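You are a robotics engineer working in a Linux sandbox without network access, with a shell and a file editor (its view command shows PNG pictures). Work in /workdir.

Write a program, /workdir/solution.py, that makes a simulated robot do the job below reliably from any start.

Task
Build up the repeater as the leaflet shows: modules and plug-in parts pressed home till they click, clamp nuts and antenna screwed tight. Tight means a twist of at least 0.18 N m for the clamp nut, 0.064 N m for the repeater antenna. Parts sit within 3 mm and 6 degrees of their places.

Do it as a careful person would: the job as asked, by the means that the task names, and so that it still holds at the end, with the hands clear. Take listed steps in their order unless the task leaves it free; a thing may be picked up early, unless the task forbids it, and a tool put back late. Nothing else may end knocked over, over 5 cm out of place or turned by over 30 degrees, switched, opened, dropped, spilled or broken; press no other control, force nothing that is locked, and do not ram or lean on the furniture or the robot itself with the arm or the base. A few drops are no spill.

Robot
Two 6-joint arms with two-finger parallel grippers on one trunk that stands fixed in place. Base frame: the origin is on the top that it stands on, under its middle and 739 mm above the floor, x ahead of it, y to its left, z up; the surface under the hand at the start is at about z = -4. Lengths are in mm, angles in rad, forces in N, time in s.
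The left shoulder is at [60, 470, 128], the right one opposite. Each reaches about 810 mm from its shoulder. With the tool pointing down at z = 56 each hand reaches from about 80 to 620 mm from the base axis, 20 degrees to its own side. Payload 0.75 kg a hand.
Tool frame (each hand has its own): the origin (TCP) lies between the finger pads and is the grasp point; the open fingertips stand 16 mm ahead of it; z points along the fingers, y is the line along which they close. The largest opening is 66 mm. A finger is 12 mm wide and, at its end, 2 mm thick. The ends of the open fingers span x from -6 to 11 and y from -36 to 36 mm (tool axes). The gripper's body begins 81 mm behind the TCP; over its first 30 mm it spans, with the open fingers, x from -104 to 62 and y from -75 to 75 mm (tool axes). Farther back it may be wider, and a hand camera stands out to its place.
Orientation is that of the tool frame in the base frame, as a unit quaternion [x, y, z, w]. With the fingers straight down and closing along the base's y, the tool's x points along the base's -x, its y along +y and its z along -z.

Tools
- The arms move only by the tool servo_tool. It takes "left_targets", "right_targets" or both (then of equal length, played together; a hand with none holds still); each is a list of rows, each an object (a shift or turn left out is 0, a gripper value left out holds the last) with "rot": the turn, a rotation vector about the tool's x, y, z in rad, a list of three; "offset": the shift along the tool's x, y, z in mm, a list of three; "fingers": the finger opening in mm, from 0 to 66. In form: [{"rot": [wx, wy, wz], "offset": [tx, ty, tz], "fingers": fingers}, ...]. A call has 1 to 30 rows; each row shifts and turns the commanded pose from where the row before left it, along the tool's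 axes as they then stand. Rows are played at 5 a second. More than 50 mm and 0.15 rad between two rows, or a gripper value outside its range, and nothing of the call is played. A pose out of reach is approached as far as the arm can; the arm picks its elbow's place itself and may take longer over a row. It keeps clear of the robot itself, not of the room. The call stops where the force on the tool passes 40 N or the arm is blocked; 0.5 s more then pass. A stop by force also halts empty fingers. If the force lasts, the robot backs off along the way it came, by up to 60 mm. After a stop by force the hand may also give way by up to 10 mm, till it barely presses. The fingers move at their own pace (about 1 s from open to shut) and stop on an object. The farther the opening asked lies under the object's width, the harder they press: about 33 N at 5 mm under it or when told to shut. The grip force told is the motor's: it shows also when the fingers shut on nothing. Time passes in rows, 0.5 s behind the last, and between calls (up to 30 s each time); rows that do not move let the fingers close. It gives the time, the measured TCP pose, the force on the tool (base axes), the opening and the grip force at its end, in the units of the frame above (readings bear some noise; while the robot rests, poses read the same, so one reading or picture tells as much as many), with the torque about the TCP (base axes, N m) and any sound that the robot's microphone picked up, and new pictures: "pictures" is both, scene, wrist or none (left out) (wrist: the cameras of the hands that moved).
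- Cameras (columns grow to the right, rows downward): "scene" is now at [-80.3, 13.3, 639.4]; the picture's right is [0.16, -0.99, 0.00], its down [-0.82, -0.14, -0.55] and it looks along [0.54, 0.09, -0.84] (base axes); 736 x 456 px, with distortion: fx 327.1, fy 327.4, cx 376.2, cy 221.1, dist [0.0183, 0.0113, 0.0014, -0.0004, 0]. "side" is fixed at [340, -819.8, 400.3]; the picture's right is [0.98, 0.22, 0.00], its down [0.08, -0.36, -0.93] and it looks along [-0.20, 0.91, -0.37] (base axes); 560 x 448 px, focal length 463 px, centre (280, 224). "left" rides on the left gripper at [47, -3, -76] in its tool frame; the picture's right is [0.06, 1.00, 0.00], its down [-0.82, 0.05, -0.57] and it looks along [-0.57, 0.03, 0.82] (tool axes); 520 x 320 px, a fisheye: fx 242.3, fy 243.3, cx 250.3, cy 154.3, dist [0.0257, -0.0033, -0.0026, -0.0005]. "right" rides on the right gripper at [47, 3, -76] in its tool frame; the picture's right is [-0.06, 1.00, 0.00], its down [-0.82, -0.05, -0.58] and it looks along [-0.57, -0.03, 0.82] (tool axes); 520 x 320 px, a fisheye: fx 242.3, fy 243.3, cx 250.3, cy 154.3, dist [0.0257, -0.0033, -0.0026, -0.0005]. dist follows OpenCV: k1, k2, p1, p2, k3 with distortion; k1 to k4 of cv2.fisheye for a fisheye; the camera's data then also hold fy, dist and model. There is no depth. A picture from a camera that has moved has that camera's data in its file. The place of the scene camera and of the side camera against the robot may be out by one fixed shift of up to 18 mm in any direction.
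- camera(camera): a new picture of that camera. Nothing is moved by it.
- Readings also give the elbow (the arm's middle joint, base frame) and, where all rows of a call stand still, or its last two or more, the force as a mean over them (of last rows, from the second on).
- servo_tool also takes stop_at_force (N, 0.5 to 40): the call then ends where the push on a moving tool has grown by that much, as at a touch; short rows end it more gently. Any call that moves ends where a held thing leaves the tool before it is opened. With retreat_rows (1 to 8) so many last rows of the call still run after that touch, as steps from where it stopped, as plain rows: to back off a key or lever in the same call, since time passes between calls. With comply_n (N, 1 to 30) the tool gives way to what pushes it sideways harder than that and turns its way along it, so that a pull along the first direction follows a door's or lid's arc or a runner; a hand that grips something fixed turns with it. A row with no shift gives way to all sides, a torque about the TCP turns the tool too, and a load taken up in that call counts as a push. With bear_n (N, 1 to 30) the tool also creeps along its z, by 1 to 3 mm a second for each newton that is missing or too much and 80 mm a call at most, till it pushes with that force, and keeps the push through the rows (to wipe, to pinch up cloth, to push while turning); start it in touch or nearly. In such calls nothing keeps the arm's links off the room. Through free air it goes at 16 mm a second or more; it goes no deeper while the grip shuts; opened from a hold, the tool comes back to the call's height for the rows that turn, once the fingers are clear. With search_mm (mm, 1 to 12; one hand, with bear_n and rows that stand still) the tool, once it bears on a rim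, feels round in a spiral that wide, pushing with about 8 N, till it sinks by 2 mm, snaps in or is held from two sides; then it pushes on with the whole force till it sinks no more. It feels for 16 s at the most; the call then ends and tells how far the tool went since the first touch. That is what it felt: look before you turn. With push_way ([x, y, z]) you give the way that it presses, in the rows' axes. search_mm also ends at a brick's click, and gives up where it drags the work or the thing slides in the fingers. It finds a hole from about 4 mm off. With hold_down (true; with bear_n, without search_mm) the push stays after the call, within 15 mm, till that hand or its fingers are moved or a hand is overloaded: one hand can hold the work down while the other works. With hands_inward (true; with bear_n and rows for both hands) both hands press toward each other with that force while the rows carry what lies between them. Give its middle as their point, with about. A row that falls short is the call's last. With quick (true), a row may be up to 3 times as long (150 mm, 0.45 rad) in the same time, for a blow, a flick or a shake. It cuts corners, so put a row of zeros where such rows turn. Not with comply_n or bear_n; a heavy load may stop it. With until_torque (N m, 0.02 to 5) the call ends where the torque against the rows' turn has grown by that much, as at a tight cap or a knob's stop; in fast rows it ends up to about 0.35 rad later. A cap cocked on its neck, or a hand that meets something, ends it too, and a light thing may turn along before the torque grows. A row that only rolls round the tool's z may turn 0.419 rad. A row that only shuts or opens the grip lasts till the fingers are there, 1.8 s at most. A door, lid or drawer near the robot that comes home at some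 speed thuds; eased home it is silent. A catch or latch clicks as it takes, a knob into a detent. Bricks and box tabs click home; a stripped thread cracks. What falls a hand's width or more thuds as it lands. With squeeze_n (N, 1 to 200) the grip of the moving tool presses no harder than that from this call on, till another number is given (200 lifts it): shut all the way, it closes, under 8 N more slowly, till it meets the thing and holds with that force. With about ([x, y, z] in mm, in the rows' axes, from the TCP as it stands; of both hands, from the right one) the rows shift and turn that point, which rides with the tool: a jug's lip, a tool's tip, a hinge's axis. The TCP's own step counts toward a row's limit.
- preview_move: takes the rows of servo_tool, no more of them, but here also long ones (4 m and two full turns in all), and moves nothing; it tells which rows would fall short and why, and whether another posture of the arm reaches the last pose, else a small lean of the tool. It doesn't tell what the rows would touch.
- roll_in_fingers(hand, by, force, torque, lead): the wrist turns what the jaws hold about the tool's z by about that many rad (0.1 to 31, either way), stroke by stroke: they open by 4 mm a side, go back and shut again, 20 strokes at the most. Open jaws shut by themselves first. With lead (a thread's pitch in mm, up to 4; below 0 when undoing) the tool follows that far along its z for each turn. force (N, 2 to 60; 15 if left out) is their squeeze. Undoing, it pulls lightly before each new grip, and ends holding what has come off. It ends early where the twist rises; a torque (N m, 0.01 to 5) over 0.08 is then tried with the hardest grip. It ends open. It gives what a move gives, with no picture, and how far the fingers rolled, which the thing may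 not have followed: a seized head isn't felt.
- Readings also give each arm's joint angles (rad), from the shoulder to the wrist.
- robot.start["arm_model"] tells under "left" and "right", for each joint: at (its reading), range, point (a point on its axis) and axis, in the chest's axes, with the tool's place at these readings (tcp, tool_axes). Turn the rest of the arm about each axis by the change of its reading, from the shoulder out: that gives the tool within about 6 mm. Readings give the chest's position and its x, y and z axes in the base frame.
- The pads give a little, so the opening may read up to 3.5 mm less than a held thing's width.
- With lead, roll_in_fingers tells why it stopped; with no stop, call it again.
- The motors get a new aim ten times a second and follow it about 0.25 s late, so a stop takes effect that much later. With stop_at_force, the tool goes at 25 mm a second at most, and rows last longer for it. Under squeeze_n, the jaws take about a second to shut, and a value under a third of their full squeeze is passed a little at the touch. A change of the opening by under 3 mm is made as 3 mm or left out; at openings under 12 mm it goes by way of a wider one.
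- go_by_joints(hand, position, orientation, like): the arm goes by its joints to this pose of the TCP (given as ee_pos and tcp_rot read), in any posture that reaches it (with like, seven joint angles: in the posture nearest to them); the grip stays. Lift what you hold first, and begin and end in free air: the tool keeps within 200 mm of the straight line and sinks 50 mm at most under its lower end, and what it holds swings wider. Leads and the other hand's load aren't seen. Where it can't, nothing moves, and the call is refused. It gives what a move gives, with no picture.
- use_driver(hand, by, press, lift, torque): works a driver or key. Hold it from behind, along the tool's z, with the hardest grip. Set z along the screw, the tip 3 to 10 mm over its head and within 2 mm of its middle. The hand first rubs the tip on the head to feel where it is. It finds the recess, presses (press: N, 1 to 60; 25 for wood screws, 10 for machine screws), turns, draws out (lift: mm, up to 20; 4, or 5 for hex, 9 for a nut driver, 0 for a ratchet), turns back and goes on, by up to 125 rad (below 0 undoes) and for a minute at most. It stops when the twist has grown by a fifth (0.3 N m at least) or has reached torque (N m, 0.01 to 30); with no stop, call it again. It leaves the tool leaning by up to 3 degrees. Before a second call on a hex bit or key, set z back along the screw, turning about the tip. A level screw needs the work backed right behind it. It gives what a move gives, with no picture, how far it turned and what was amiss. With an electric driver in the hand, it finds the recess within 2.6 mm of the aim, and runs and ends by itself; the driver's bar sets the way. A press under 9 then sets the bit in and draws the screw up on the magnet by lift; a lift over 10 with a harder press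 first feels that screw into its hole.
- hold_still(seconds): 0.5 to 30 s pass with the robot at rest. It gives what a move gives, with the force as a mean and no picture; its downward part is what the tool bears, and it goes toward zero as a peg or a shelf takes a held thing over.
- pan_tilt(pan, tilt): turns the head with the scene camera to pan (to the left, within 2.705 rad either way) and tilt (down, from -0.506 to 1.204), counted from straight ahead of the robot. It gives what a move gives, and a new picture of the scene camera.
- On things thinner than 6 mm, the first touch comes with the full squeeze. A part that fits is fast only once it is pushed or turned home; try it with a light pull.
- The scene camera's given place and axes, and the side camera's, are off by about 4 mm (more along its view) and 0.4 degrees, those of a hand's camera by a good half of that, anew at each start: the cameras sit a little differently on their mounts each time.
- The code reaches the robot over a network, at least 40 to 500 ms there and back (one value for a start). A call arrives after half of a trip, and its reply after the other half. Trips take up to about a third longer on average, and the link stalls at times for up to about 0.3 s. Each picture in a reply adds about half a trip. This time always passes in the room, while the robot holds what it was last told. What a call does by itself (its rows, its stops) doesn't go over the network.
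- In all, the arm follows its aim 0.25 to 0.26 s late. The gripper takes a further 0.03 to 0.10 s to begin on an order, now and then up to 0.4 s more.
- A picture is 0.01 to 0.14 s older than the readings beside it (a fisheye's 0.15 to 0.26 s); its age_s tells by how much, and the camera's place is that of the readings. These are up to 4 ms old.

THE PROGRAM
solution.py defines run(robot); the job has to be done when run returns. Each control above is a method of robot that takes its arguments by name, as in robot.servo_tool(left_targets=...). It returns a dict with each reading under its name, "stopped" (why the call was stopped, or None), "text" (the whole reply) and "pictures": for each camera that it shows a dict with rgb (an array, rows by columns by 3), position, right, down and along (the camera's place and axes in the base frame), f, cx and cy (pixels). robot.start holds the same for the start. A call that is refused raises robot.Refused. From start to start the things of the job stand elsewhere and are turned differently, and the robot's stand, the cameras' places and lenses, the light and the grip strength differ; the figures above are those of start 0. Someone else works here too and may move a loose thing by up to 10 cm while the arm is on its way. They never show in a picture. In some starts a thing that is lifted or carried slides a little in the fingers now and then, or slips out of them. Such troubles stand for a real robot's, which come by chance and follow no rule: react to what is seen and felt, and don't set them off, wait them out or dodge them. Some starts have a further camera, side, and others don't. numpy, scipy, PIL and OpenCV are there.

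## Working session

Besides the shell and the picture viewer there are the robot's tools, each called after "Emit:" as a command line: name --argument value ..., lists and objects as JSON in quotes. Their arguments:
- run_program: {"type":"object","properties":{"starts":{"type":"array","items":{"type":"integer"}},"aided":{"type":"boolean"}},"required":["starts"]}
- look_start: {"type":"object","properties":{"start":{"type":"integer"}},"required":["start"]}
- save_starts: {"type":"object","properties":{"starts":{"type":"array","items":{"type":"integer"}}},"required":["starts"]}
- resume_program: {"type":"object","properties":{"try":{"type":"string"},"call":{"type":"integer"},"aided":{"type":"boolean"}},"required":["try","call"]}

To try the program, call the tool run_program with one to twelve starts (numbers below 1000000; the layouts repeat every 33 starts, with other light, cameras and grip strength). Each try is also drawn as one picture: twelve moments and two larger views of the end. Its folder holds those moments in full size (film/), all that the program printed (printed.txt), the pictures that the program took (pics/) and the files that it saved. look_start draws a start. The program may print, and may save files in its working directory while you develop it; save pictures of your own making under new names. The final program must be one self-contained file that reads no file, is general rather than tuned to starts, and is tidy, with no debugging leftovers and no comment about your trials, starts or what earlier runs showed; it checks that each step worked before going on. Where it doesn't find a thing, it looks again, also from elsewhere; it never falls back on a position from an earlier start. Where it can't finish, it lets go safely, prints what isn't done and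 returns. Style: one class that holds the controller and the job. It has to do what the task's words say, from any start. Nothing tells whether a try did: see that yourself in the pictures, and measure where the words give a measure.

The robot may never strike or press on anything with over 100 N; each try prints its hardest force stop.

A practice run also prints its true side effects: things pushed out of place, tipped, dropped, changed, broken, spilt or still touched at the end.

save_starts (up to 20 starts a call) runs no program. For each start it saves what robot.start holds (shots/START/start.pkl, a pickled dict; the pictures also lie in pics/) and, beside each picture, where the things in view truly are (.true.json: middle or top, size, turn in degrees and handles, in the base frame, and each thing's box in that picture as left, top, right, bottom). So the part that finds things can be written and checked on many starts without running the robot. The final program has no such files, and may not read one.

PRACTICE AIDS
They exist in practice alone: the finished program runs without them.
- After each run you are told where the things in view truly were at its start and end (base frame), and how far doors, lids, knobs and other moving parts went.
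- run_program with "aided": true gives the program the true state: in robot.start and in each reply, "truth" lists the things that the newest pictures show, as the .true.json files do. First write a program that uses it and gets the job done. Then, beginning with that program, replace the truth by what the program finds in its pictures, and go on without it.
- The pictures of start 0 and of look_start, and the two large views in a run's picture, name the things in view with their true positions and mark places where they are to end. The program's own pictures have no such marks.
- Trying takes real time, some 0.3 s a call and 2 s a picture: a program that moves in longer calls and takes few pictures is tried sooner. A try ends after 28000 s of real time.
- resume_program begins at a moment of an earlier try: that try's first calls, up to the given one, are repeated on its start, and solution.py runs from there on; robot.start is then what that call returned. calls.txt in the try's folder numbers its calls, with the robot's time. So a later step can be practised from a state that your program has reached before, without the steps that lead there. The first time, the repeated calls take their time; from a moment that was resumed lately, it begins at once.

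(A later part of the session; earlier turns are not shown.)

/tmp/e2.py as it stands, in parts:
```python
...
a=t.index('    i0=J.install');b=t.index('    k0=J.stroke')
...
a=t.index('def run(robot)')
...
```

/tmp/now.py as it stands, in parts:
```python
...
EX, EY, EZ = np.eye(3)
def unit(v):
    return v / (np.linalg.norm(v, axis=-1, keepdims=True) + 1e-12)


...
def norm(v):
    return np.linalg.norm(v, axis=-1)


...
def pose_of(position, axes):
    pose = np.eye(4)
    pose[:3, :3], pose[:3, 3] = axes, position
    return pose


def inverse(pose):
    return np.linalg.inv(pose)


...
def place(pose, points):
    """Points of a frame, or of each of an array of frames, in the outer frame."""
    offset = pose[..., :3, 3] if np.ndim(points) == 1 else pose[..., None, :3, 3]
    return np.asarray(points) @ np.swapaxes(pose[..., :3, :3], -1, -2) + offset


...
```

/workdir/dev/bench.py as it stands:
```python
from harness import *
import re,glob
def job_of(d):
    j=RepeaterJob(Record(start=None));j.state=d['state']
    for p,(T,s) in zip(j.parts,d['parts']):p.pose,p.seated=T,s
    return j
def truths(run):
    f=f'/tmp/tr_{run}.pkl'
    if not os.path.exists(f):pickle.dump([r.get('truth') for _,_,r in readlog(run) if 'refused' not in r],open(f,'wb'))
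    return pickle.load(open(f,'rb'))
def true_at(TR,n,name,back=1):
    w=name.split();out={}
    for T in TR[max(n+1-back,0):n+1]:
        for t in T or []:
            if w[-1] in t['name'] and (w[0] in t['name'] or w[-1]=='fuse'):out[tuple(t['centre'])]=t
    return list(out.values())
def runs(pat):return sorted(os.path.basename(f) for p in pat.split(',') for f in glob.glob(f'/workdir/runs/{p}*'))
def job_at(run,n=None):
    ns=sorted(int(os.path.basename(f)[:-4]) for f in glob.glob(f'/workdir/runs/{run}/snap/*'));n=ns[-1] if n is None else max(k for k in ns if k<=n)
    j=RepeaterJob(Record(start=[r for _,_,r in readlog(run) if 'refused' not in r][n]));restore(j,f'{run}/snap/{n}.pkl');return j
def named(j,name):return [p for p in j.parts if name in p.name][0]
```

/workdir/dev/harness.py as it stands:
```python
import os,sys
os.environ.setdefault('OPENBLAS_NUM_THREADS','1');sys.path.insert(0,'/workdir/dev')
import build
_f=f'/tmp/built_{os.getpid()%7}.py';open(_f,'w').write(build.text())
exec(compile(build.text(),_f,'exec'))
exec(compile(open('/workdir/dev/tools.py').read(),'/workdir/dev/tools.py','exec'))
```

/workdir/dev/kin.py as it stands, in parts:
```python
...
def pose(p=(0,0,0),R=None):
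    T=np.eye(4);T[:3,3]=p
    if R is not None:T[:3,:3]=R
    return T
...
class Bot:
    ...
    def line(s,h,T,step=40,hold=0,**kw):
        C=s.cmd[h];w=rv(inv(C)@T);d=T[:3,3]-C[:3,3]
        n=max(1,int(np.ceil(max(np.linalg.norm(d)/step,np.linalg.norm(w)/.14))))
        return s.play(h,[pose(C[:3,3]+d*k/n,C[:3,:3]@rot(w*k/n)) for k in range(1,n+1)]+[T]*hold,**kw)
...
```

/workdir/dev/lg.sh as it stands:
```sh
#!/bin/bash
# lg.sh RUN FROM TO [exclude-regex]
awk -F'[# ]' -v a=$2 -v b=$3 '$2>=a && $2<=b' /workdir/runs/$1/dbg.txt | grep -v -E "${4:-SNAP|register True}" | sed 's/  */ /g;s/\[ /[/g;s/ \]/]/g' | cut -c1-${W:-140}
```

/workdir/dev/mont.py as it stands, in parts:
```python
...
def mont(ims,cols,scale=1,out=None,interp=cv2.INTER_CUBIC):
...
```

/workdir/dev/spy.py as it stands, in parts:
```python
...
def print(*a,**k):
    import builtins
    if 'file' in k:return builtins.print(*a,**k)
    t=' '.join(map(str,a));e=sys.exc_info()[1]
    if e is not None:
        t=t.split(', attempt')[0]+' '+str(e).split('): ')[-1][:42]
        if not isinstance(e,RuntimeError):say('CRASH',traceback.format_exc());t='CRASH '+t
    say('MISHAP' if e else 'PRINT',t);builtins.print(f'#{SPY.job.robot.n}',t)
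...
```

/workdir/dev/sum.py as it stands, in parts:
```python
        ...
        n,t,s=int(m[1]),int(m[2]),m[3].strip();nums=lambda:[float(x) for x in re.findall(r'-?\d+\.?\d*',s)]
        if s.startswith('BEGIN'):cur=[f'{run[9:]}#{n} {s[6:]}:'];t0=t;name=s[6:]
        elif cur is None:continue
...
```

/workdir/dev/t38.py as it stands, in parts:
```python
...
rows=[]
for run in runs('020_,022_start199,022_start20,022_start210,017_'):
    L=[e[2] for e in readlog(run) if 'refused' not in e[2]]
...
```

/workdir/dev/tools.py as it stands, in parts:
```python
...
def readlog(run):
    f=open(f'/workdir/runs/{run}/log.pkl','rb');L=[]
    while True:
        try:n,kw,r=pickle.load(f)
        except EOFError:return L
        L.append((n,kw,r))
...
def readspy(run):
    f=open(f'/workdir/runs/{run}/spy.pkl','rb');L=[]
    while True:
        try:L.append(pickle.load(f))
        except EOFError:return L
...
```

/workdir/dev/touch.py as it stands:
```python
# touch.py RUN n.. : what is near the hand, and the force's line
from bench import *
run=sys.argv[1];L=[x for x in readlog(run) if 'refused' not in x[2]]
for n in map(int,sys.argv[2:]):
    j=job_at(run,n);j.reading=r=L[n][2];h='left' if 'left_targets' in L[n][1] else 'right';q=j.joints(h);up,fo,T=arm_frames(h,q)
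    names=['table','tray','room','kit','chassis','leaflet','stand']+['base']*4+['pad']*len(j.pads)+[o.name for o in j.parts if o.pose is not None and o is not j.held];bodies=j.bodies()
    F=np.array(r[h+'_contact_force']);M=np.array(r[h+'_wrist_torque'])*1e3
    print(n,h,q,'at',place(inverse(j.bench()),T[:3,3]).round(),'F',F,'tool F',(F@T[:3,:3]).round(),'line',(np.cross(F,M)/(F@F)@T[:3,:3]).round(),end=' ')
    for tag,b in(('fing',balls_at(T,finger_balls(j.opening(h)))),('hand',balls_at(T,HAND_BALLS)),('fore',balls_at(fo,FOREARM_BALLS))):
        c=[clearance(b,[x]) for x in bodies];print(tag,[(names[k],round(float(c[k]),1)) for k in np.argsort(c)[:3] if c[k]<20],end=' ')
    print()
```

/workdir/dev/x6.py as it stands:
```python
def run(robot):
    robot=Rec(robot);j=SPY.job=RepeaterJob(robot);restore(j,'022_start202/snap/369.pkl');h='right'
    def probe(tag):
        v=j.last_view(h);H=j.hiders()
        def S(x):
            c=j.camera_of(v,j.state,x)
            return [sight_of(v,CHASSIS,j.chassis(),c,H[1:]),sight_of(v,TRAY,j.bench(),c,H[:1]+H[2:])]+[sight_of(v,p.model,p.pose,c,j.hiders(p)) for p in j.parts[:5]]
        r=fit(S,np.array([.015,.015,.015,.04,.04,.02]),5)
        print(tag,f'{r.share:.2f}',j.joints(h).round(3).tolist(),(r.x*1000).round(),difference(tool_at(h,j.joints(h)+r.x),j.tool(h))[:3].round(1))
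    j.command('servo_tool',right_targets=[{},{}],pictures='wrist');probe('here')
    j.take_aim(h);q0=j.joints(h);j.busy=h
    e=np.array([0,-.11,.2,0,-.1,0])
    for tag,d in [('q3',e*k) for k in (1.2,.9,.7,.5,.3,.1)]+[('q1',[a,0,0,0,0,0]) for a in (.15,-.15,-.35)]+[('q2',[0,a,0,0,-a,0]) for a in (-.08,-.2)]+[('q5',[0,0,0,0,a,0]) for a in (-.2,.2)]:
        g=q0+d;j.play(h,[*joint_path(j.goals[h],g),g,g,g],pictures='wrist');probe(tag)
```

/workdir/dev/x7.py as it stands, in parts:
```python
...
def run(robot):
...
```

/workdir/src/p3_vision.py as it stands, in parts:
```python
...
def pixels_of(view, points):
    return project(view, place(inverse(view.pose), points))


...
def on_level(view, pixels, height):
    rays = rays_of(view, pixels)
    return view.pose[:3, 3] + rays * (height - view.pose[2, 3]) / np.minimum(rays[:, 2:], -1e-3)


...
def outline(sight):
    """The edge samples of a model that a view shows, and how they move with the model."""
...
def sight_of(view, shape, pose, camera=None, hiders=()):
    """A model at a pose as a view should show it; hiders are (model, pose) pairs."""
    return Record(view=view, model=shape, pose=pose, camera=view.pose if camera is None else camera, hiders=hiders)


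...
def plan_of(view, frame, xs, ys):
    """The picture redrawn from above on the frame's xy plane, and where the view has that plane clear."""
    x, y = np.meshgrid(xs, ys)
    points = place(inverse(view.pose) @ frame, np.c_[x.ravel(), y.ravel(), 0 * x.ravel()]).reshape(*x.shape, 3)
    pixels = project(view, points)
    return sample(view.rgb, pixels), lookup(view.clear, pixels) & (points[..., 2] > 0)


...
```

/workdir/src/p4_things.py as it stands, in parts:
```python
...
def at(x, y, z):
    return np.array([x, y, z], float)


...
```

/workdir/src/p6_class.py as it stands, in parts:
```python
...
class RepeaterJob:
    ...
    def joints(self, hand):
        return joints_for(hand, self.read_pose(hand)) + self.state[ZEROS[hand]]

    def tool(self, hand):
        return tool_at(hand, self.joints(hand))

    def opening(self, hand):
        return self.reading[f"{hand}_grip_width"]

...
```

View /workdir/v/a.png

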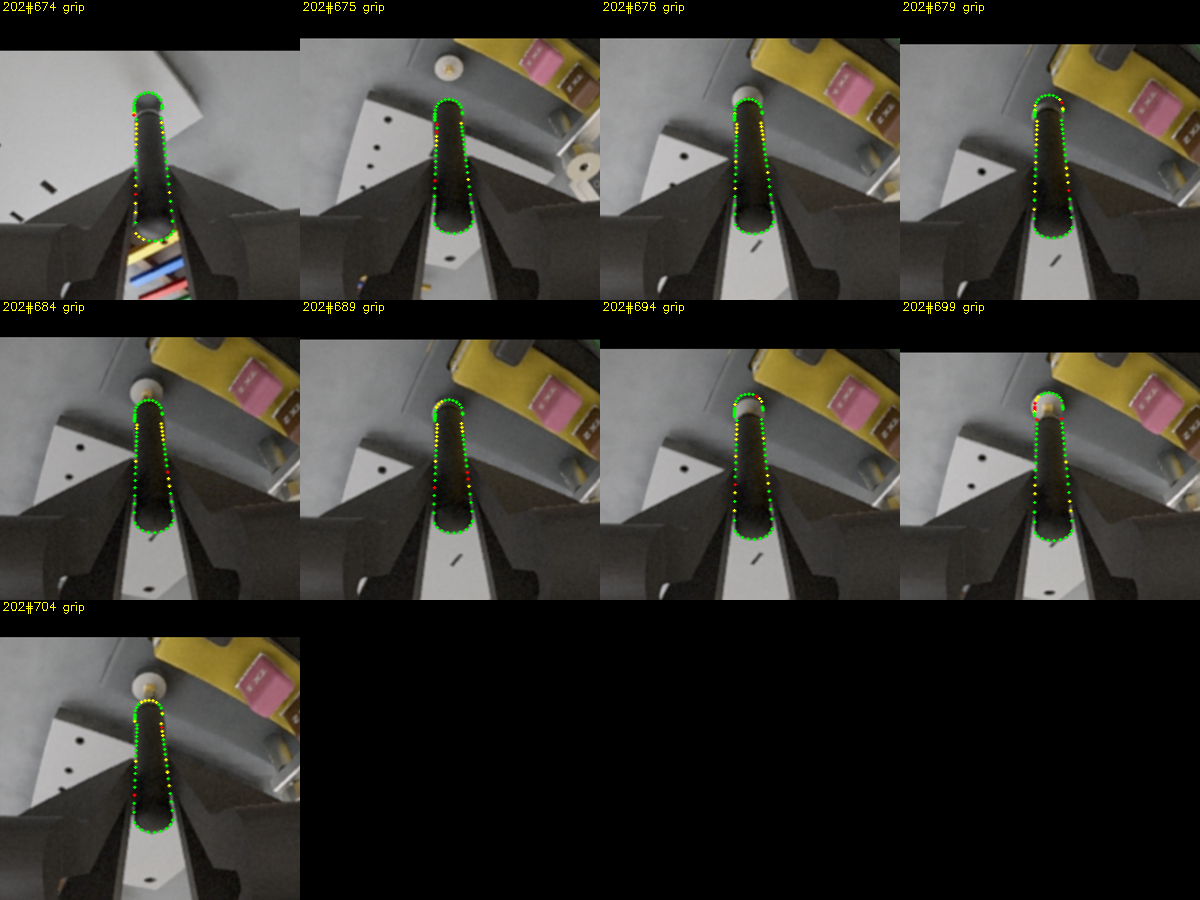

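```bash
cd /workdir/dev && cat > t40.py <<'EOF'
from bench import *
ims=[];size=240
for run,ns in(('022_start202',(674,675,676,679,694)),('022_start199',None),('022_start204',None),('022_start208',None)):
    E=[(n,d) for tag,n,d in readspy(run) if tag=='grip' and d['name']=='antenna']
    for n,d in ([e for e in E if e[0] in ns] if ns else (E[:4]+E[-1:])):
        j=job_of(d);p=named(j,d['name']);v=fat(d['view']);c=place(d['out'],at(0,0,10));h=22*242/norm(v.pose[:3,3]-c);sc=size/2/h
        px=pixels_of(v,c[None])[0];M=np.array([[sc,0,size/2-sc*px[0]],[0,sc,size/2-sc*px[1]]])
        im=cv2.warpAffine(v.rgb,M,(size,size),flags=cv2.INTER_CUBIC);im=(255*(np.clip(im[...,::-1],0,255)/255)**.65).astype(np.uint8).copy()
        l=outline(sight_of(v,p.model,d['out']))
        for q in l.pixels@M[:,:2].T+M[:,2]:cv2.circle(im,(int(q[0]*4),int(q[1]*4)),3,(0,255,0),-1,cv2.LINE_AA,2)
        cv2.putText(im,f'{run[9:]}#{n}',(2,10),0,.38,(0,255,255),1);ims.append(im)
mont(ims,5,1,'/workdir/v/a.png')
EOF
python t40.py
```

```text
(no output)
```

View /workdir/v/a.png

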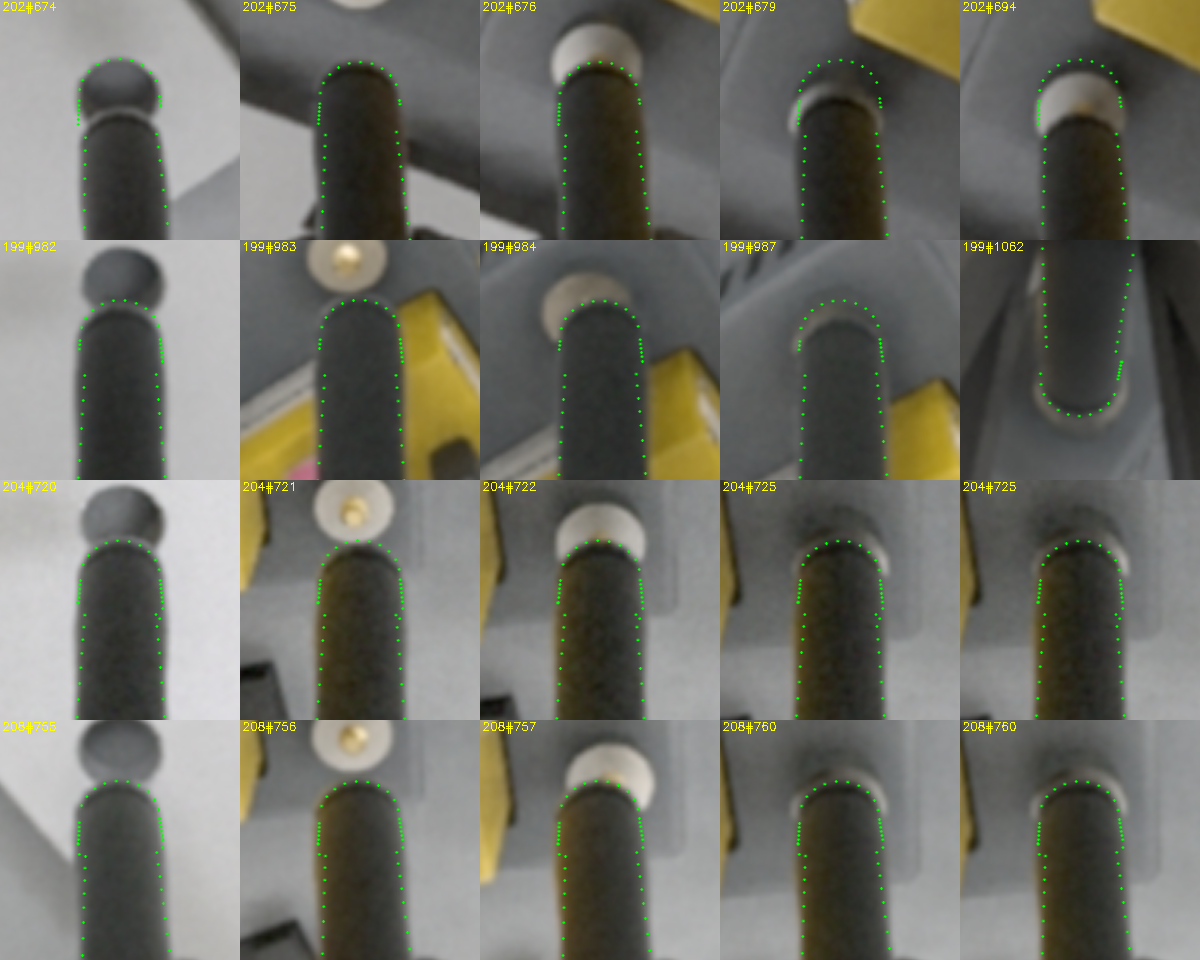

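```bash
cd /workdir/dev && cat > t41.py <<'EOF'
from bench import *
ims=[]
for run in('022_start202','022_start199','020_start136'):
    for tag,n,d in readspy(run):
        if tag=='rec' and d['name']=='antenna' and abs(d['out'][2,2])<.3:
            v=fat(d['view']);P=d['out'];z=P[:3,2];g=unit(v.pose[:3,3]-place(P,40*EZ));x=unit(np.cross(g,z));Fr=pose_of(P[:3,3],np.c_[z,x,np.cross(z,x)])
            xs,ys=np.arange(-8,100,.1),np.arange(-12,12,.1);im=plan_of(v,Fr,xs,ys)[0];L=im.mean(2)
            out=[]
            for s in range(1,90,4):
                col=L[:,int((s+8)*10)-8:int((s+8)*10)+8].mean(1);gr=ndimage.gaussian_filter1d(col,3,order=1);out.append(f'{s}:{ys[120+gr[120:].argmax()]-ys[gr[:120].argmin()]:.1f}')
            print(run,n,*out)
            im=(255*(np.clip(im[...,::-1],0,255)/255)**.6).astype(np.uint8).copy()
            for s in range(0,91,10):cv2.line(im,((s+8)*10,0),((s+8)*10,25),(0,255,0))
            ims.append(im)
mont(ims[:4],1,1,'/workdir/v/a.png')
EOF
python t41.py
```

```text
022_start202 759 1:14.9 5:15.0 9:14.6 13:14.2 17:18.7 21:14.1 25:13.8 29:13.3 33:18.0 37:12.3 41:17.4 45:17.5 49:17.4 53:17.2 57:17.0 61:16.9 65:17.1 69:16.8 73:16.9 77:11.1 81:12.4 85:11.3 89:16.2
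022_start199 1048 1:15.3 5:15.6 9:15.3 13:15.1 17:14.9 21:15.0 25:14.8 29:14.0 33:13.3 37:13.0 41:12.4 45:12.2 49:12.2 53:12.0 57:12.0 61:12.0 65:11.8 69:11.6 73:11.8 77:11.6 81:11.8 85:9.3 89:14.1
020_start136 982 1:18.8 5:18.4 9:16.6 13:12.8 17:17.8 21:15.3 25:6.9 29:15.5 33:15.0 37:10.0 41:13.5 45:19.2 49:6.2 53:5.1 57:6.9 61:6.2 65:21.0 69:18.3 73:17.3 77:10.1 81:10.9 85:15.6 89:22.1
020_start136 985 1:15.0 5:15.7 9:14.8 13:15.1 17:14.7 21:14.2 25:13.9 29:13.2 33:12.5 37:12.2 41:12.3 45:12.5 49:12.6 53:12.3 57:12.4 61:12.2 65:12.4 69:12.1 73:12.2 77:12.1 81:12.6 85:11.8 89:20.2
020_start136 998 1:15.3 5:15.9 9:15.4 13:15.0 17:15.1 21:15.1 25:14.7 29:13.9 33:13.4 37:13.0 41:12.6 45:12.8 49:12.5 53:12.4 57:12.2 61:12.3 65:12.0 69:12.1 73:11.8 77:11.8 81:12.3 85:11.7 89:10.3
```

View /workdir/v/a.png

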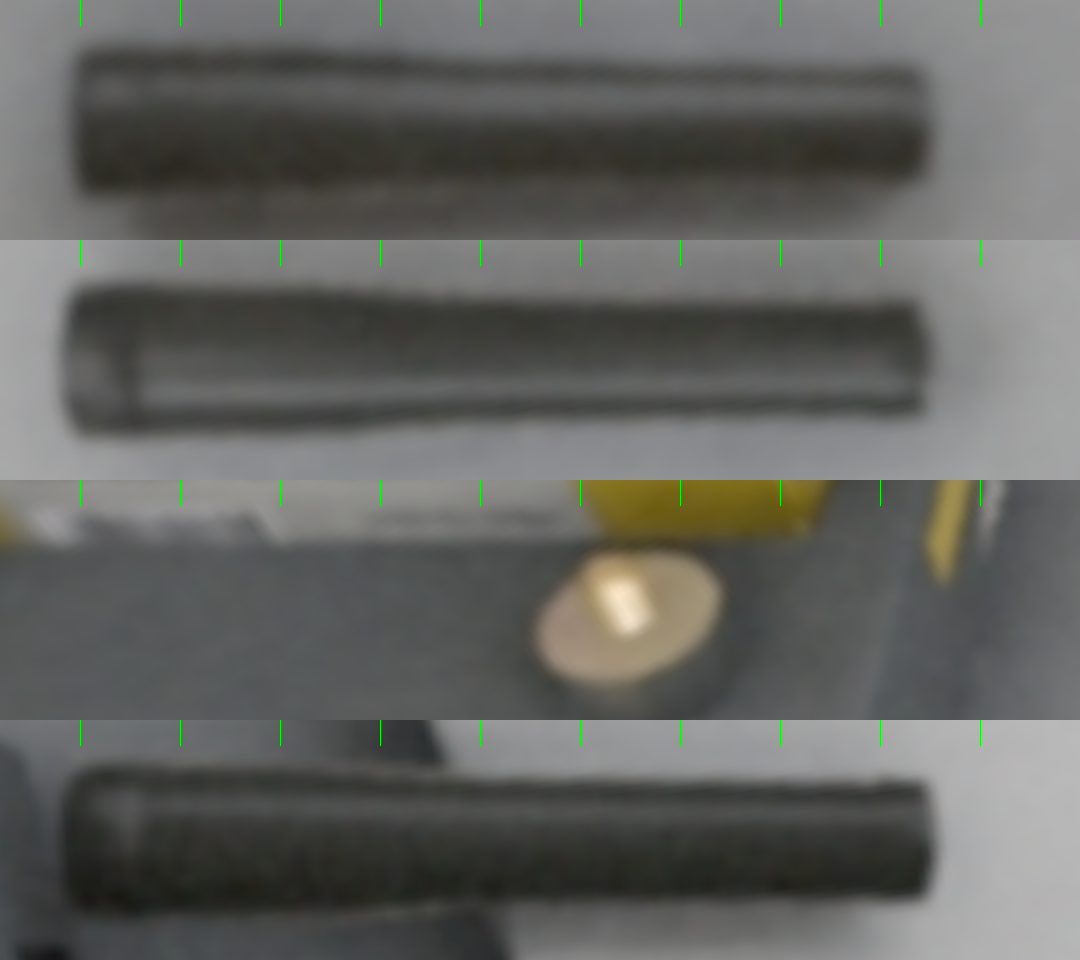

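```bash
cd /workdir; W=150 dev/lg.sh 022_start208 193 206 'register True|host'; echo; W=150 dev/lg.sh 022_start223 210 224 'register True|host'; echo;  W=130 dev/lg.sh 022_start210 512 546 'register True|host'; echo; W=130 dev/lg.sh 022_start210 734 769 'register True|host'
```

```text
#194 563 pick 0.95/41 [0.5 0.1 0.9 -0.1 0.1 -0.4]
#196 567 settle [-0.4 1.5 2.3] [-6.4 14.2 0.8]
#200 573 MISHAP left clamp nut the fingers are blocked
#202 575 fingers 41 -> 40.8 off [-0.2 0.3 -0.] moved [1. 0.6 0.1] 0.2

#212 569 fingers 29 -> 29.3 off [-0.4 0.3 0.1] moved [0. -0. 0.] 0.0
#213 572 check_seat 0.85/45 [-2.3 2.5 9.7 -3.4 0. 0.1]
#218 588 MISHAP left clamp nut the fingers did not close on it
#220 590 fingers 18 -> 17.7 off [-0.2 0.1 -0.] moved [-0.4 0.3 -0.3] 0.0
#222 596 inspect left clamp nut left 0.43 False [-115. 42. 96.] [-0.7 -0.1 0.7] [0.43]
#223 600 inspect left clamp nut left 0.34 True [-115. 41. 96.] [-0.7 -0.1 0.7] [0.43, 0.25]

#512 1495 grip 0.87/35 [-0.1 0.1 -0.5 -0.2 0.1 -0.1]
#515 1502 grip 0.89/34 [-0.1 0.2 -0.4 0.1 0.1 0.1]
#515 1502 miss [-0.9 0.1 4.9 1. 0. 0.4] [-1.1 -5.5 9.2] IN aim [0. 0.] lag [-0.8 -0.1 2.6]
#516 1504 push right 13 [-0.3 -0.1 4.4] [-3.5 1.1 18.5]
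#517 1506 push right 18 [-0. -0.4 3.9] [-4.2 -7.5 23.2]
#518 1508 push right 23 [0.1 -0.1 2.3] [-4.1 -8.7 27.6]
#519 1509 grip 0.89/35 [-0. -0.1 -0.3 -1.2 0.2 0.]
#519 1509 miss [-0.4 0.5 2.7 1.3 -1.6 1.2] [-0.4 -8.6 4.] IN aim [0. 0.] lag [-0. -0.1 -0.]
#521 1512 fingers 30 -> 30.1 off [-0.1 0. 0.] moved [0. 0.4 0.] 0.0
#522 1516 check_seat 0.96/32 [-0.2 -0.5 5.3 3.1 -1.4 1.3]
#528 1541 press left 6 [0.3 1. 3.8] [-1.7 3.5 6.2]
#529 1543 press left 8 [0.3 1. 3.8] [0.6 1.2 8.6]
#530 1545 press left 13 [-1.3 -0.3 3.5] [0.6 -1.1 17.2]
#531 1547 press left 18 [-3.2 -1.7 2.7] [-2.6 0.4 21.8]
#532 1548 press left 23 [-3.9 -2.2 2.3] [1.3 -4.5 35.2]
#533 1550 MISHAP front fuse it does not click
#535 1556 inspect front fuse left 0.90 False [-78. -17. 84.] [0. 0.1 1.] [0.9]
#538 1565 press left 6 [0.4 0.4 3.7] [0.4 -1.5 7.8]
#539 1567 press left 8 [0.8 -0.5 3.3] [3.1 -3.2 14.9]
#540 1569 press left 13 [0.9 -0.5 3.2] [2.8 -3.3 19.1]
#541 1570 servo_tool: None | heard: snap
#541 1570 press left 18 [3.2 1.2 -0.5] [1.1 -1.3 21.3]
#542 1572 DONE front fuse
#542 1572 BEGIN teal crystal
#546 1591 inspect teal crystal right 0.94 True [273. 268. 6.] [0. -1. 0.] [0.94]
#546 1591 PLAN teal crystal right w20 c7.3 g0.6 30>30 [200. -200. 6.]

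#734 2127 grip 0.71/36 [0. 0.1 0.4 0.5 -0.1 -0.1]
#737 2134 grip 0.67/36 [0.2 0.6 0.1 0.4 -0.3 -0.]
#737 2134 miss [0. 1.3 5. -0.4 0.1 0.] [3.9 8.5 15.8] IN aim [0. 0.] lag [-0.2 0.4 2.9]
#738 2136 push right 13 [0.1 -0. 5.] [0.9 0.5 17.]
#739 2138 push right 18 [0.2 0.1 4.9] [-6.9 -13.2 16.2]
#740 2139 push right 23 [0.5 0.3 4.8] [0. 0.7 28.1]
#741 2141 grip 0.69/37 [0.4 0.6 0.1 -0.8 -0.3 -0.]
#741 2141 miss [-0.1 1.9 4.4 -1.9 0.2 -0.1] [-0.8 -1.8 5.3] IN aim [0. 0.] lag [0.2 0.2 0.1]
#743 2146 fingers 22 -> 21.9 off [-0. -0.1 0.1] moved [0.3 -0.1 -0.] 0.0
#744 2149 check_seat 0.47/24 [3.2 0.3 5.1 -2.2 1.1 -0.4]
#747 2156 press right 6 [0.3 -0.1 1.3] [1.7 2.8 0.4]
#748 2158 press right 8 [0.6 0.3 -2.4] [2.4 2.7 3.6]
#749 2160 press right 10 [-0.9 0.1 -5.7] [1.9 4.8 3.5]
#750 2162 MISHAP plan key it does not click
#752 2166 inspect plan key right 0.90 True [33. -15. 96.] [-0.3 -0. 0.9] [0.9]
#752 2166 PLAN plan key right w18 c0.2 g0.0 -28>-22 seat
#753 2173 pick 0.79/34 [-1.8 2.1 -1.9 -1.6 -0.3 -2.9]
#756 2179 fingers 0 -> 17.1 off [0.2 1. 1.4] moved [2.3 0.4 0.7] 26.1
#757 2182 SLID 0.64/45 [-0.5 2.8 -3.3 1. 0.6 -0.]
#758 2186 grip 0.80/45 [0.1 1.1 -1. 0.2 -0. 0.]
#759 2188 grip 0.76/44 [0.1 1.7 -1.3 0.2 -0.1 0.1]
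#762 2194 grip 0.86/44 [0.2 2.1 -1.5 -0.1 -0.1 0.]
#762 2194 miss [-0.7 0.1 5.7 0.1 0.1 0.3] [-2.2 -4.1 9.6] IN aim [0. 0.] lag [-0.8 -0.2 3.9]
#763 2197 push right 13 [-0.2 0. 5.6] [0.7 3.6 13.6]
#764 2199 push right 18 [-0.2 -0.2 5.3] [1.4 4. 16.2]
#765 2200 push right 23 [-0.2 -0.7 2.3] [0.4 -3.7 16.2]
#766 2203 servo_tool: None | heard: snap
#766 2203 push right 25 [0.8 -0.7 -1.4] [-4.7 -13.1 29.8]
#768 2206 fingers 22 -> 21.9 off [-0.1 0.1 -0.] moved [-0.8 0.4 0.] 0.1
#769 2209 check_seat 0.93/21 [0.1 1.7 -0.7 1.7 0. 0.5]
#769 2209 DONE plan key
#769 2209 BEGIN antenna
```

```bash
cd /workdir/dev && cat > t42.py <<'EOF'
from bench import *
ims=[];C=[]
for run in('022_start199',):
    for tag,n,d in readspy(run):
        for vv in d.get('views',[d.get('view')]):
            v=fat(vv);px=pixels_of(v,at(120,520,20)[None])[0];z=place(inverse(v.pose),at(120,520,20))[2]
            if z>0 and 0<px[0]<520 and 0<px[1]<320:C.append((norm(v.pose[:3,3]-at(120,520,20)),n,v))
C.sort(key=lambda c:c[0]);print([(round(c[0]),c[1]) for c in C])
for _,n,v in C[:8:2]:
    im=cv2.resize((255*(np.clip(v.rgb[...,::-1],0,255)/255)**.6).astype(np.uint8),None,fx=1.2,fy=1.2)
    for z in(0,80):
        a=np.arange(80)*np.pi/40;P=np.c_[60+108*np.cos(a),470+108*np.sin(a),z+0*a]
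        for q in pixels_of(v,P)*1.2:cv2.circle(im,(int(q[0]),int(q[1])),1,(0,255,z*3),-1)
    cv2.putText(im,f'#{n}',(2,10),0,.38,(0,255,255),1);ims.append(im)
mont(ims,2,1,'/workdir/v/a.png')
EOF
python t42.py
```

```text
[(152, 155), (159, 170), (173, 188), (201, 196), (214, 165), (214, 182), (219, 98), (234, 187), (247, 153), (250, 185), (250, 168), (255, 205), (288, 101), (295, 209), (350, 40), (360, 132), (364, 662), (365, 658), (371, 655), (384, 654), (388, 269), (390, 227), (391, 266), (399, 119), (399, 665), (402, 265), (413, 115), (417, 273), (418, 341), (425, 84), (429, 81), (433, 887), (434, 883), (439, 80), (452, 88), (474, 735), (494, 19), (507, 681), (514, 19), (522, 694), (525, 264), (539, 260), (545, 987), (545, 992), (545, 1012), (545, 1007), (545, 1002), (546, 997), (546, 984), (547, 1037), (547, 1022), (547, 1017), (548, 1027), (549, 711), (550, 1032), (550, 690), (550, 707), (554, 983), (566, 1114), (587, 429), (588, 495), (589, 462), (642, 639), (663, 564), (665, 532), (764, 345), (773, 19), (830, 19), (840, 982), (849, 978)]
```

View /workdir/v/a.png

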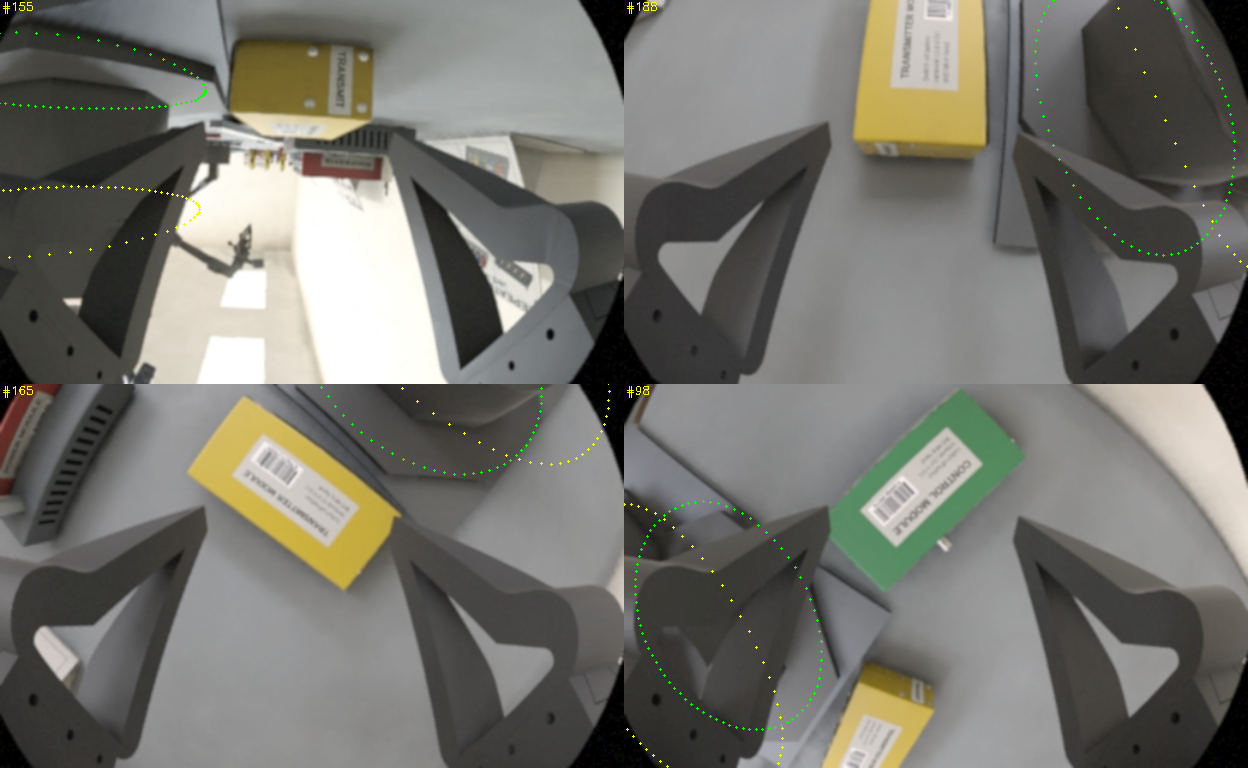

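```bash
cd /workdir/dev && cat > t43.py <<'EOF'
from bench import *
for tag,n,d in readspy('022_start199'):
    if n in(98,188) and 'view' in d:
        v=fat(d['view']);print(n,d['state'][24:28],on_level(v,np.array({98:[(890-624,607-384),(640-624,425-384),(775-624,762-384)],188:[(995-624,243),(1008-624,5),(1035-624,247)]}[n])/1.2,0).round())
tag,n,d=[e for e in readspy('022_start199') if e[0]=='search'][0]
xs,ys=np.arange(-250,400,1.),np.arange(-750,750,1.);acc=0;w=0
for vv in d['views']:
    v=fat(vv);im,ok=plan_of(v,np.eye(4),xs,ys);X,Y=np.meshgrid(xs,ys);k=ok/(norm(np.dstack([X,Y,0*X])-v.pose[:3,3])/300)**12;acc=acc+im*k[...,None];w=w+k
im=(255*(np.clip(acc/(w[...,None]+1e-12),0,255)/255)**.6).astype(np.uint8).transpose(1,0,2)[::-1,::-1,::-1].copy()
for x in range(-200,400,100):
    for y in range(-700,701,100):cv2.circle(im,(749-y,399-x),2,(0,255,0) if x or y else (0,0,255),-1)
cv2.imwrite('/workdir/v/a.png',im)
EOF
python t43.py
```

```text
98 [330.32 197.3   -5.3   -1.5 ] [[ 182.  580.    0.]
 [-115.  586.    0.]
 [ 168.  360.    0.]]
188 [330.25 196.84  -4.95  -1.5 ] [[186. 575.   0.]
 [185. 429.   0.]
 [163. 576.   0.]]
```

View /workdir/v/a.png

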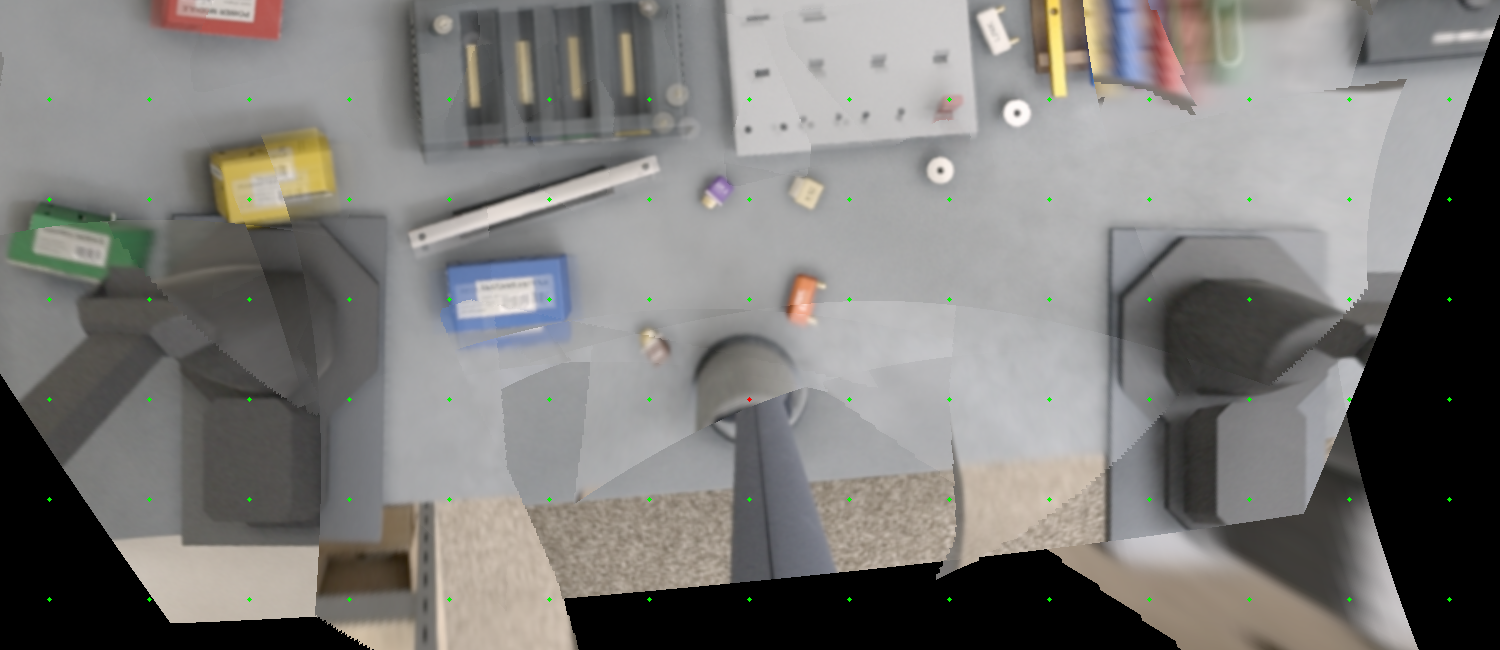

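```bash
cd /workdir; W=150 dev/lg.sh 022_start223 196 213 'host'; cd dev; cat > t44.py <<'EOF'
from bench import *
run=sys.argv[1];L=[x for x in readlog(run) if 'refused' not in x[2]];a,b=map(int,sys.argv[2:4]);j=job_at(run,a)
for n in range(a,b+1):
    j.reading=r=L[n][2];h='left' if 'left_targets' in L[n][1] or L[n][1].get('hand')=='left' else 'right';T=j.tool(h);rows=L[n][1].get(h+'_targets',[])
    print(n,h,len(rows),'cmd',(T[:3,:3]@sum((np.array(x.get('offset',[0,0,0])) for x in rows),np.zeros(3))).round(1),'at',T[:3,3].round(1),j.joints(h).round(3)[:3],r[h+'_contact_force'],j.opening(h))
EOF
python t44.py 022_start208 194 203; python touch.py 022_start208 196 200
```

```text
#196 548 register True [0.0, 0.94, 0.86, 0.77, 0.64, 0.78] [0.0, 29.0, 19.0, 21.0, 23.0, 29.0] [-0.3 -0.5 -0.4 0. 0. -0.1] [0.2 0.2 -0.]
#196 548 SLID 0.78/58 [0. -0.2 -0.4 -0.2 0. -0.]
#199 553 register True [0.0, 0.95, 0.84, 0.69, 0.7, 0.78] [0.0, 26.0, 21.0, 15.0, 22.0, 29.0] [-0.3 -0.3 -0.3 0. 0. -0.1] [0.1 0.2 -0.]
#199 553 grip 0.78/58 [-0.1 0.3 0.7 0.5 0.1 -0.]
#199 553 miss [0.3 1.9 7.5 0.6 -0.1 0.1] [3.2 -2.9 11.] out aim [0. 0.] lag [0.4 1.5 2.3]
#204 559 register True [0.0, 0.95, 0.87, 0.72, 0.64, 0.69] [0.0, 26.0, 21.0, 22.0, 23.0, 32.0] [-0.3 -0.2 -0.2 0. 0. -0.1] [0.1 0.1 -0.]
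#204 559 grip 0.82/58 [-0. -0.1 -0.1 0. 0. 0.]
#204 559 miss [0.6 -1.5 5. -0.4 -0.3 -0.2] [1.8 -1.4 4.4] out aim [0. -0.2] lag [0.6 0.1 0.1]
#209 566 register True [0.0, 0.93, 0.85, 0.73, 0.71, 0.77] [0.0, 27.0, 19.0, 19.0, 22.0, 29.0] [-0. -0.1 -0.1 0. -0. -0.1] [0.1 -0. 0.]
#209 566 grip 0.84/58 [0. -0. -0.1 0.2 0.1 0.]
#209 566 miss [-0.4 0.7 7. -0.1 -0. -0.1] [1.7 -1.4 5.2] IN aim [-0.2 0.2] lag [0.2 0.4 1.3]
#212 569 fingers 29 -> 29.3 off [-0.4 0.3 0.1] moved [0. -0. 0.] 0.0
#213 572 register True [0.0, 0.9, 0.89, 0.85, 0.8, 0.66] [0.0, 45.0, 33.0, 28.0, 33.0, 36.0] [-0.2 -0.4 -0. -0. -0. -0.1] [0.1 -0.1 0.1]
#213 572 check_seat 0.85/45 [-2.3 2.5 9.7 -3.4 0. 0.1]
194 left 24 cmd [-259.8 -247.8 -237.3] at [ 297.2 -105.6   64.7] [-1.15  0.91  0.68] [-8.5, 18.8, -2.1] 65.9
195 left 3 cmd [ 3.1  0.2 -6.7] at [ 300.4 -105.7   60.7] [-1.14  0.92  0.69] [-7.5, 14.6, -1.2] 37.0
196 left 9 cmd [ -5.  -10.6 -39.5] at [ 298.3 -113.7   22.3] [-1.15  0.99  0.66] [-5.4, 13.6, 0.2] 37.0
197 left 5 cmd [ 1.9 -1.9 27.4] at [ 298.3 -113.5   27. ] [-1.15  0.99  0.66] [0.5, -1.1, -4.7] 37.0
198 left 5 cmd [ -3.5   5.4 -32.7] at [ 297.8 -112.1   14.8] [-1.15  1.01  0.66] [-8.9, 19.1, -0.4] 37.0
199 left 4 cmd [ 2.9 -4.6 30.4] at [ 299.1 -115.6   26.1] [-1.15  1.    0.64] [9.6, -20.7, -2.7] 37.0
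200 left 4 cmd [ -3.4   6.  -30.8] at [ 297.2 -112.1   13.3] [-1.15  0.99  0.7 ] [0.4, 0.8, 3.8] 37.0
201 left 2 cmd [1.4 1.  6.4] at [ 297.  -111.7   13.3] [-1.15  0.98  0.71] [9.4, -22.5, 1.4] 37.0
202 left 2 cmd [0. 0. 0.] at [ 298.  -111.1   13.4] [-1.15  0.98  0.72] [10.1, -23.2, 0.2] 40.8
203 left 9 cmd [ 4.2 14.8 53.5] at [296.4 -98.1  57.6] [-1.14  0.88  0.76] [9.9, -21.9, -1.6] 41.0
196 left [-1.15  0.99  0.66 -0.12  1.25  0.45] at [163. -73.  26.] F [-5.4 13.6  0.2] tool F [13. -5. -4.] line [ 3. -1. 13.] fing [('chassis', 2.9), ('left clamp nut', 3.5), ('table', 8.3)] hand [('transmitter module', 10.1)] fore [] 
200 left [-1.15  0.99  0.7  -0.11  1.22  0.45] at [161. -74.  17.] F [0.4 0.8 3.8] tool F [-0.  0. -4.] line [-50.  43.   7.] fing [('chassis', -1.8), ('table', -0.6), ('left clamp nut', 3.9)] hand [('transmitter module', 3.4)] fore [] 
```

```bash
cd /workdir; for r in runs/022_*; do grep -h -A2 " settle" $r/dbg.txt | grep -v '^--' | grep -E "settle|fingers 0|MISHAP" | sed 's/  */ /g;s/\[ /[/g;s/ \]/]/g;s/moved.*//' | paste - - | cut -c1-150; done | head -40; cat runs/022_*/dbg.txt | grep "fingers 0 ->" | sed 's/.*off \[//;s/\].*//' | python -c "
import sys,numpy as np
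a=np.loadtxt(sys.stdin);print(len(a),np.percentile(a,[1,5,25,50,75,95,99],axis=0).T)"
```

```text
#157 481 settle [5.1 7.7 0.8] [6.1 14.5 6.4]	#160 484 MISHAP transmitter module out of reach
#172 527 settle [3.9 6.5 0.] [7.3 10.5 6.8]	#177 534 MISHAP transmitter module out of reach
#190 584 settle [1.4 4.2 0.1] [2.3 7.8 5.9]	#195 592 fingers 0 -> 59.6 off [1.8 1.8 1.7] 
#1053 2588 settle [2.1 -0.6 1.8] [-3.2 18.2 0.7]	#1056 2592 fingers 0 -> 12.9 off [0.3 0.2 0.1] 
#471 1329 settle [3.4 1.1 3.7] [2.6 1.6 3.7]	#474 1334 fingers 0 -> 24.7 off [-0.5 -0.4 -1.1] 
#519 1460 settle [2.8 -0.4 0.5] [-3.7 13.7 3.8]	#524 1469 fingers 0 -> 24.7 off [0.5 -1.7 2.3] 
#559 1626 settle [1.4 -1.5 1.9] [2.2 -2.1 3.7]	#564 1634 fingers 0 -> 18.9 off [1.1 -0.7 -0.] 
#618 1784 settle [1.1 2.2 0.9] [7.4 9.5 -3.3]	#621 1789 fingers 0 -> 18.9 off [-0. 0.9 -0.] 
#636 1831 settle [-2.1 -0.5 -1.9] [-8. -2.2 5.1]	#639 1835 fingers 0 -> 19.0 off [-0.5 1.9 0.1] 
#492 1272 settle [1.4 -2.6 2.9] [-0.9 2.6 2.7]	#495 1277 fingers 0 -> 24.8 off [-0.1 1.4 0.1] 
#316 784 settle [-2.9 -0.2 -3.6] [-9.6 -8.7 0.4]	#319 788 fingers 0 -> 24.3 off [-1.6 0.4 -1.] 
#196 567 settle [-0.4 1.5 2.3] [-6.4 14.2 0.8]	#200 573 MISHAP left clamp nut the fingers are blocked
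#213 620 settle [1.8 -1. 3.1] [-8.5 19.2 -0.2]	#218 628 fingers 0 -> 24.3 off [0.1 0.1 -3.2] 
#406 1009 settle [0.5 -0.4 9.8] [10.6 -7.7 1.5]	#409 1015 fingers 0 -> 42.9 off [-1.2 -0.4 0.9] 
#473 1184 settle [0.7 -3.2 -0.8] [-0.4 -6.6 2.5]	#476 1188 fingers 0 -> 42.9 off [0.1 0.2 -0.6] 
#570 1433 settle [1.9 0.2 1.8] [-2. 13.7 5.6]	#573 1437 fingers 0 -> 25.0 off [0. -1.9 1.5] 
#98 342 settle [-1.1 -1. -2.1] [12.3 2.8 -3.7]	#101 347 fingers 0 -> 59.6 off [0.7 -1.4 -0.3] 
#196 628 settle [-0.7 -0.1 -2.5] [16.9 0.4 -5.2]	#199 633 fingers 0 -> 24.6 off [0.7 1. 0.7] 
#485 1388 settle [0.9 1.2 -4.3] [0.2 -1.3 3.9]	#490 1396 fingers 0 -> 24.8 off [0.8 0.4 0.6] 
#605 1724 settle [3.6 0.7 0.7] [-4.9 16.3 2.9]	#608 1729 fingers 0 -> 18.8 off [1. -0. 0.2] 
#200 689 settle [0.8 -1.7 2.] [-4.1 14. 1.3]	#203 694 fingers 0 -> 24.9 off [0.8 0.5 -1.] 
#377 1106 settle [-0.8 -1.6 -1.8] [1.5 0.7 3.5]	#382 1115 fingers 0 -> 42.9 off [-1.6 -1.4 -3.4] 
#475 1389 settle [2.8 0.4 1.5] [-5. 16.3 1.]	#478 1395 fingers 0 -> 24.9 off [0.9 -0.6 -0.3] 
#1138 3378 settle [2.9 -0.9 -1.3] [-2.2 -10.3 4.1]	#1141 3382 fingers 0 -> 18.8 off [1.7 1.4 -1.1] 
#2591 6859 settle [1.5 4.5 15.1] [-2.4 2. 23.9]	#2591 6859 MISHAP squelch knob the fingers are blocked
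#2618 7000 settle [2.5 6.6 1.7] [-11.7 11.3 6.6]	#2622 7006 MISHAP plan key the fingers are blocked
#2734 7533 settle [5.6 8.1 0.6] [4.2 2.3 4.3]	#2738 7538 MISHAP plan key the fingers are blocked
#2748 7562 settle [2.4 2.8 0.7] [2.8 1.6 4.1]	#2753 7569 fingers 0 -> 0.0 off [1. 2.9 1.] 
#2753 7569 MISHAP plan key the fingers did not close on it	
283 [[-1.354 -0.9   -0.3    0.2    0.5    1.4    1.818]
 [-1.418 -1.09  -0.5    0.     0.4    1.     1.8  ]
 [-1.872 -1.1   -0.4    0.1    0.55   1.1    1.618]]
```

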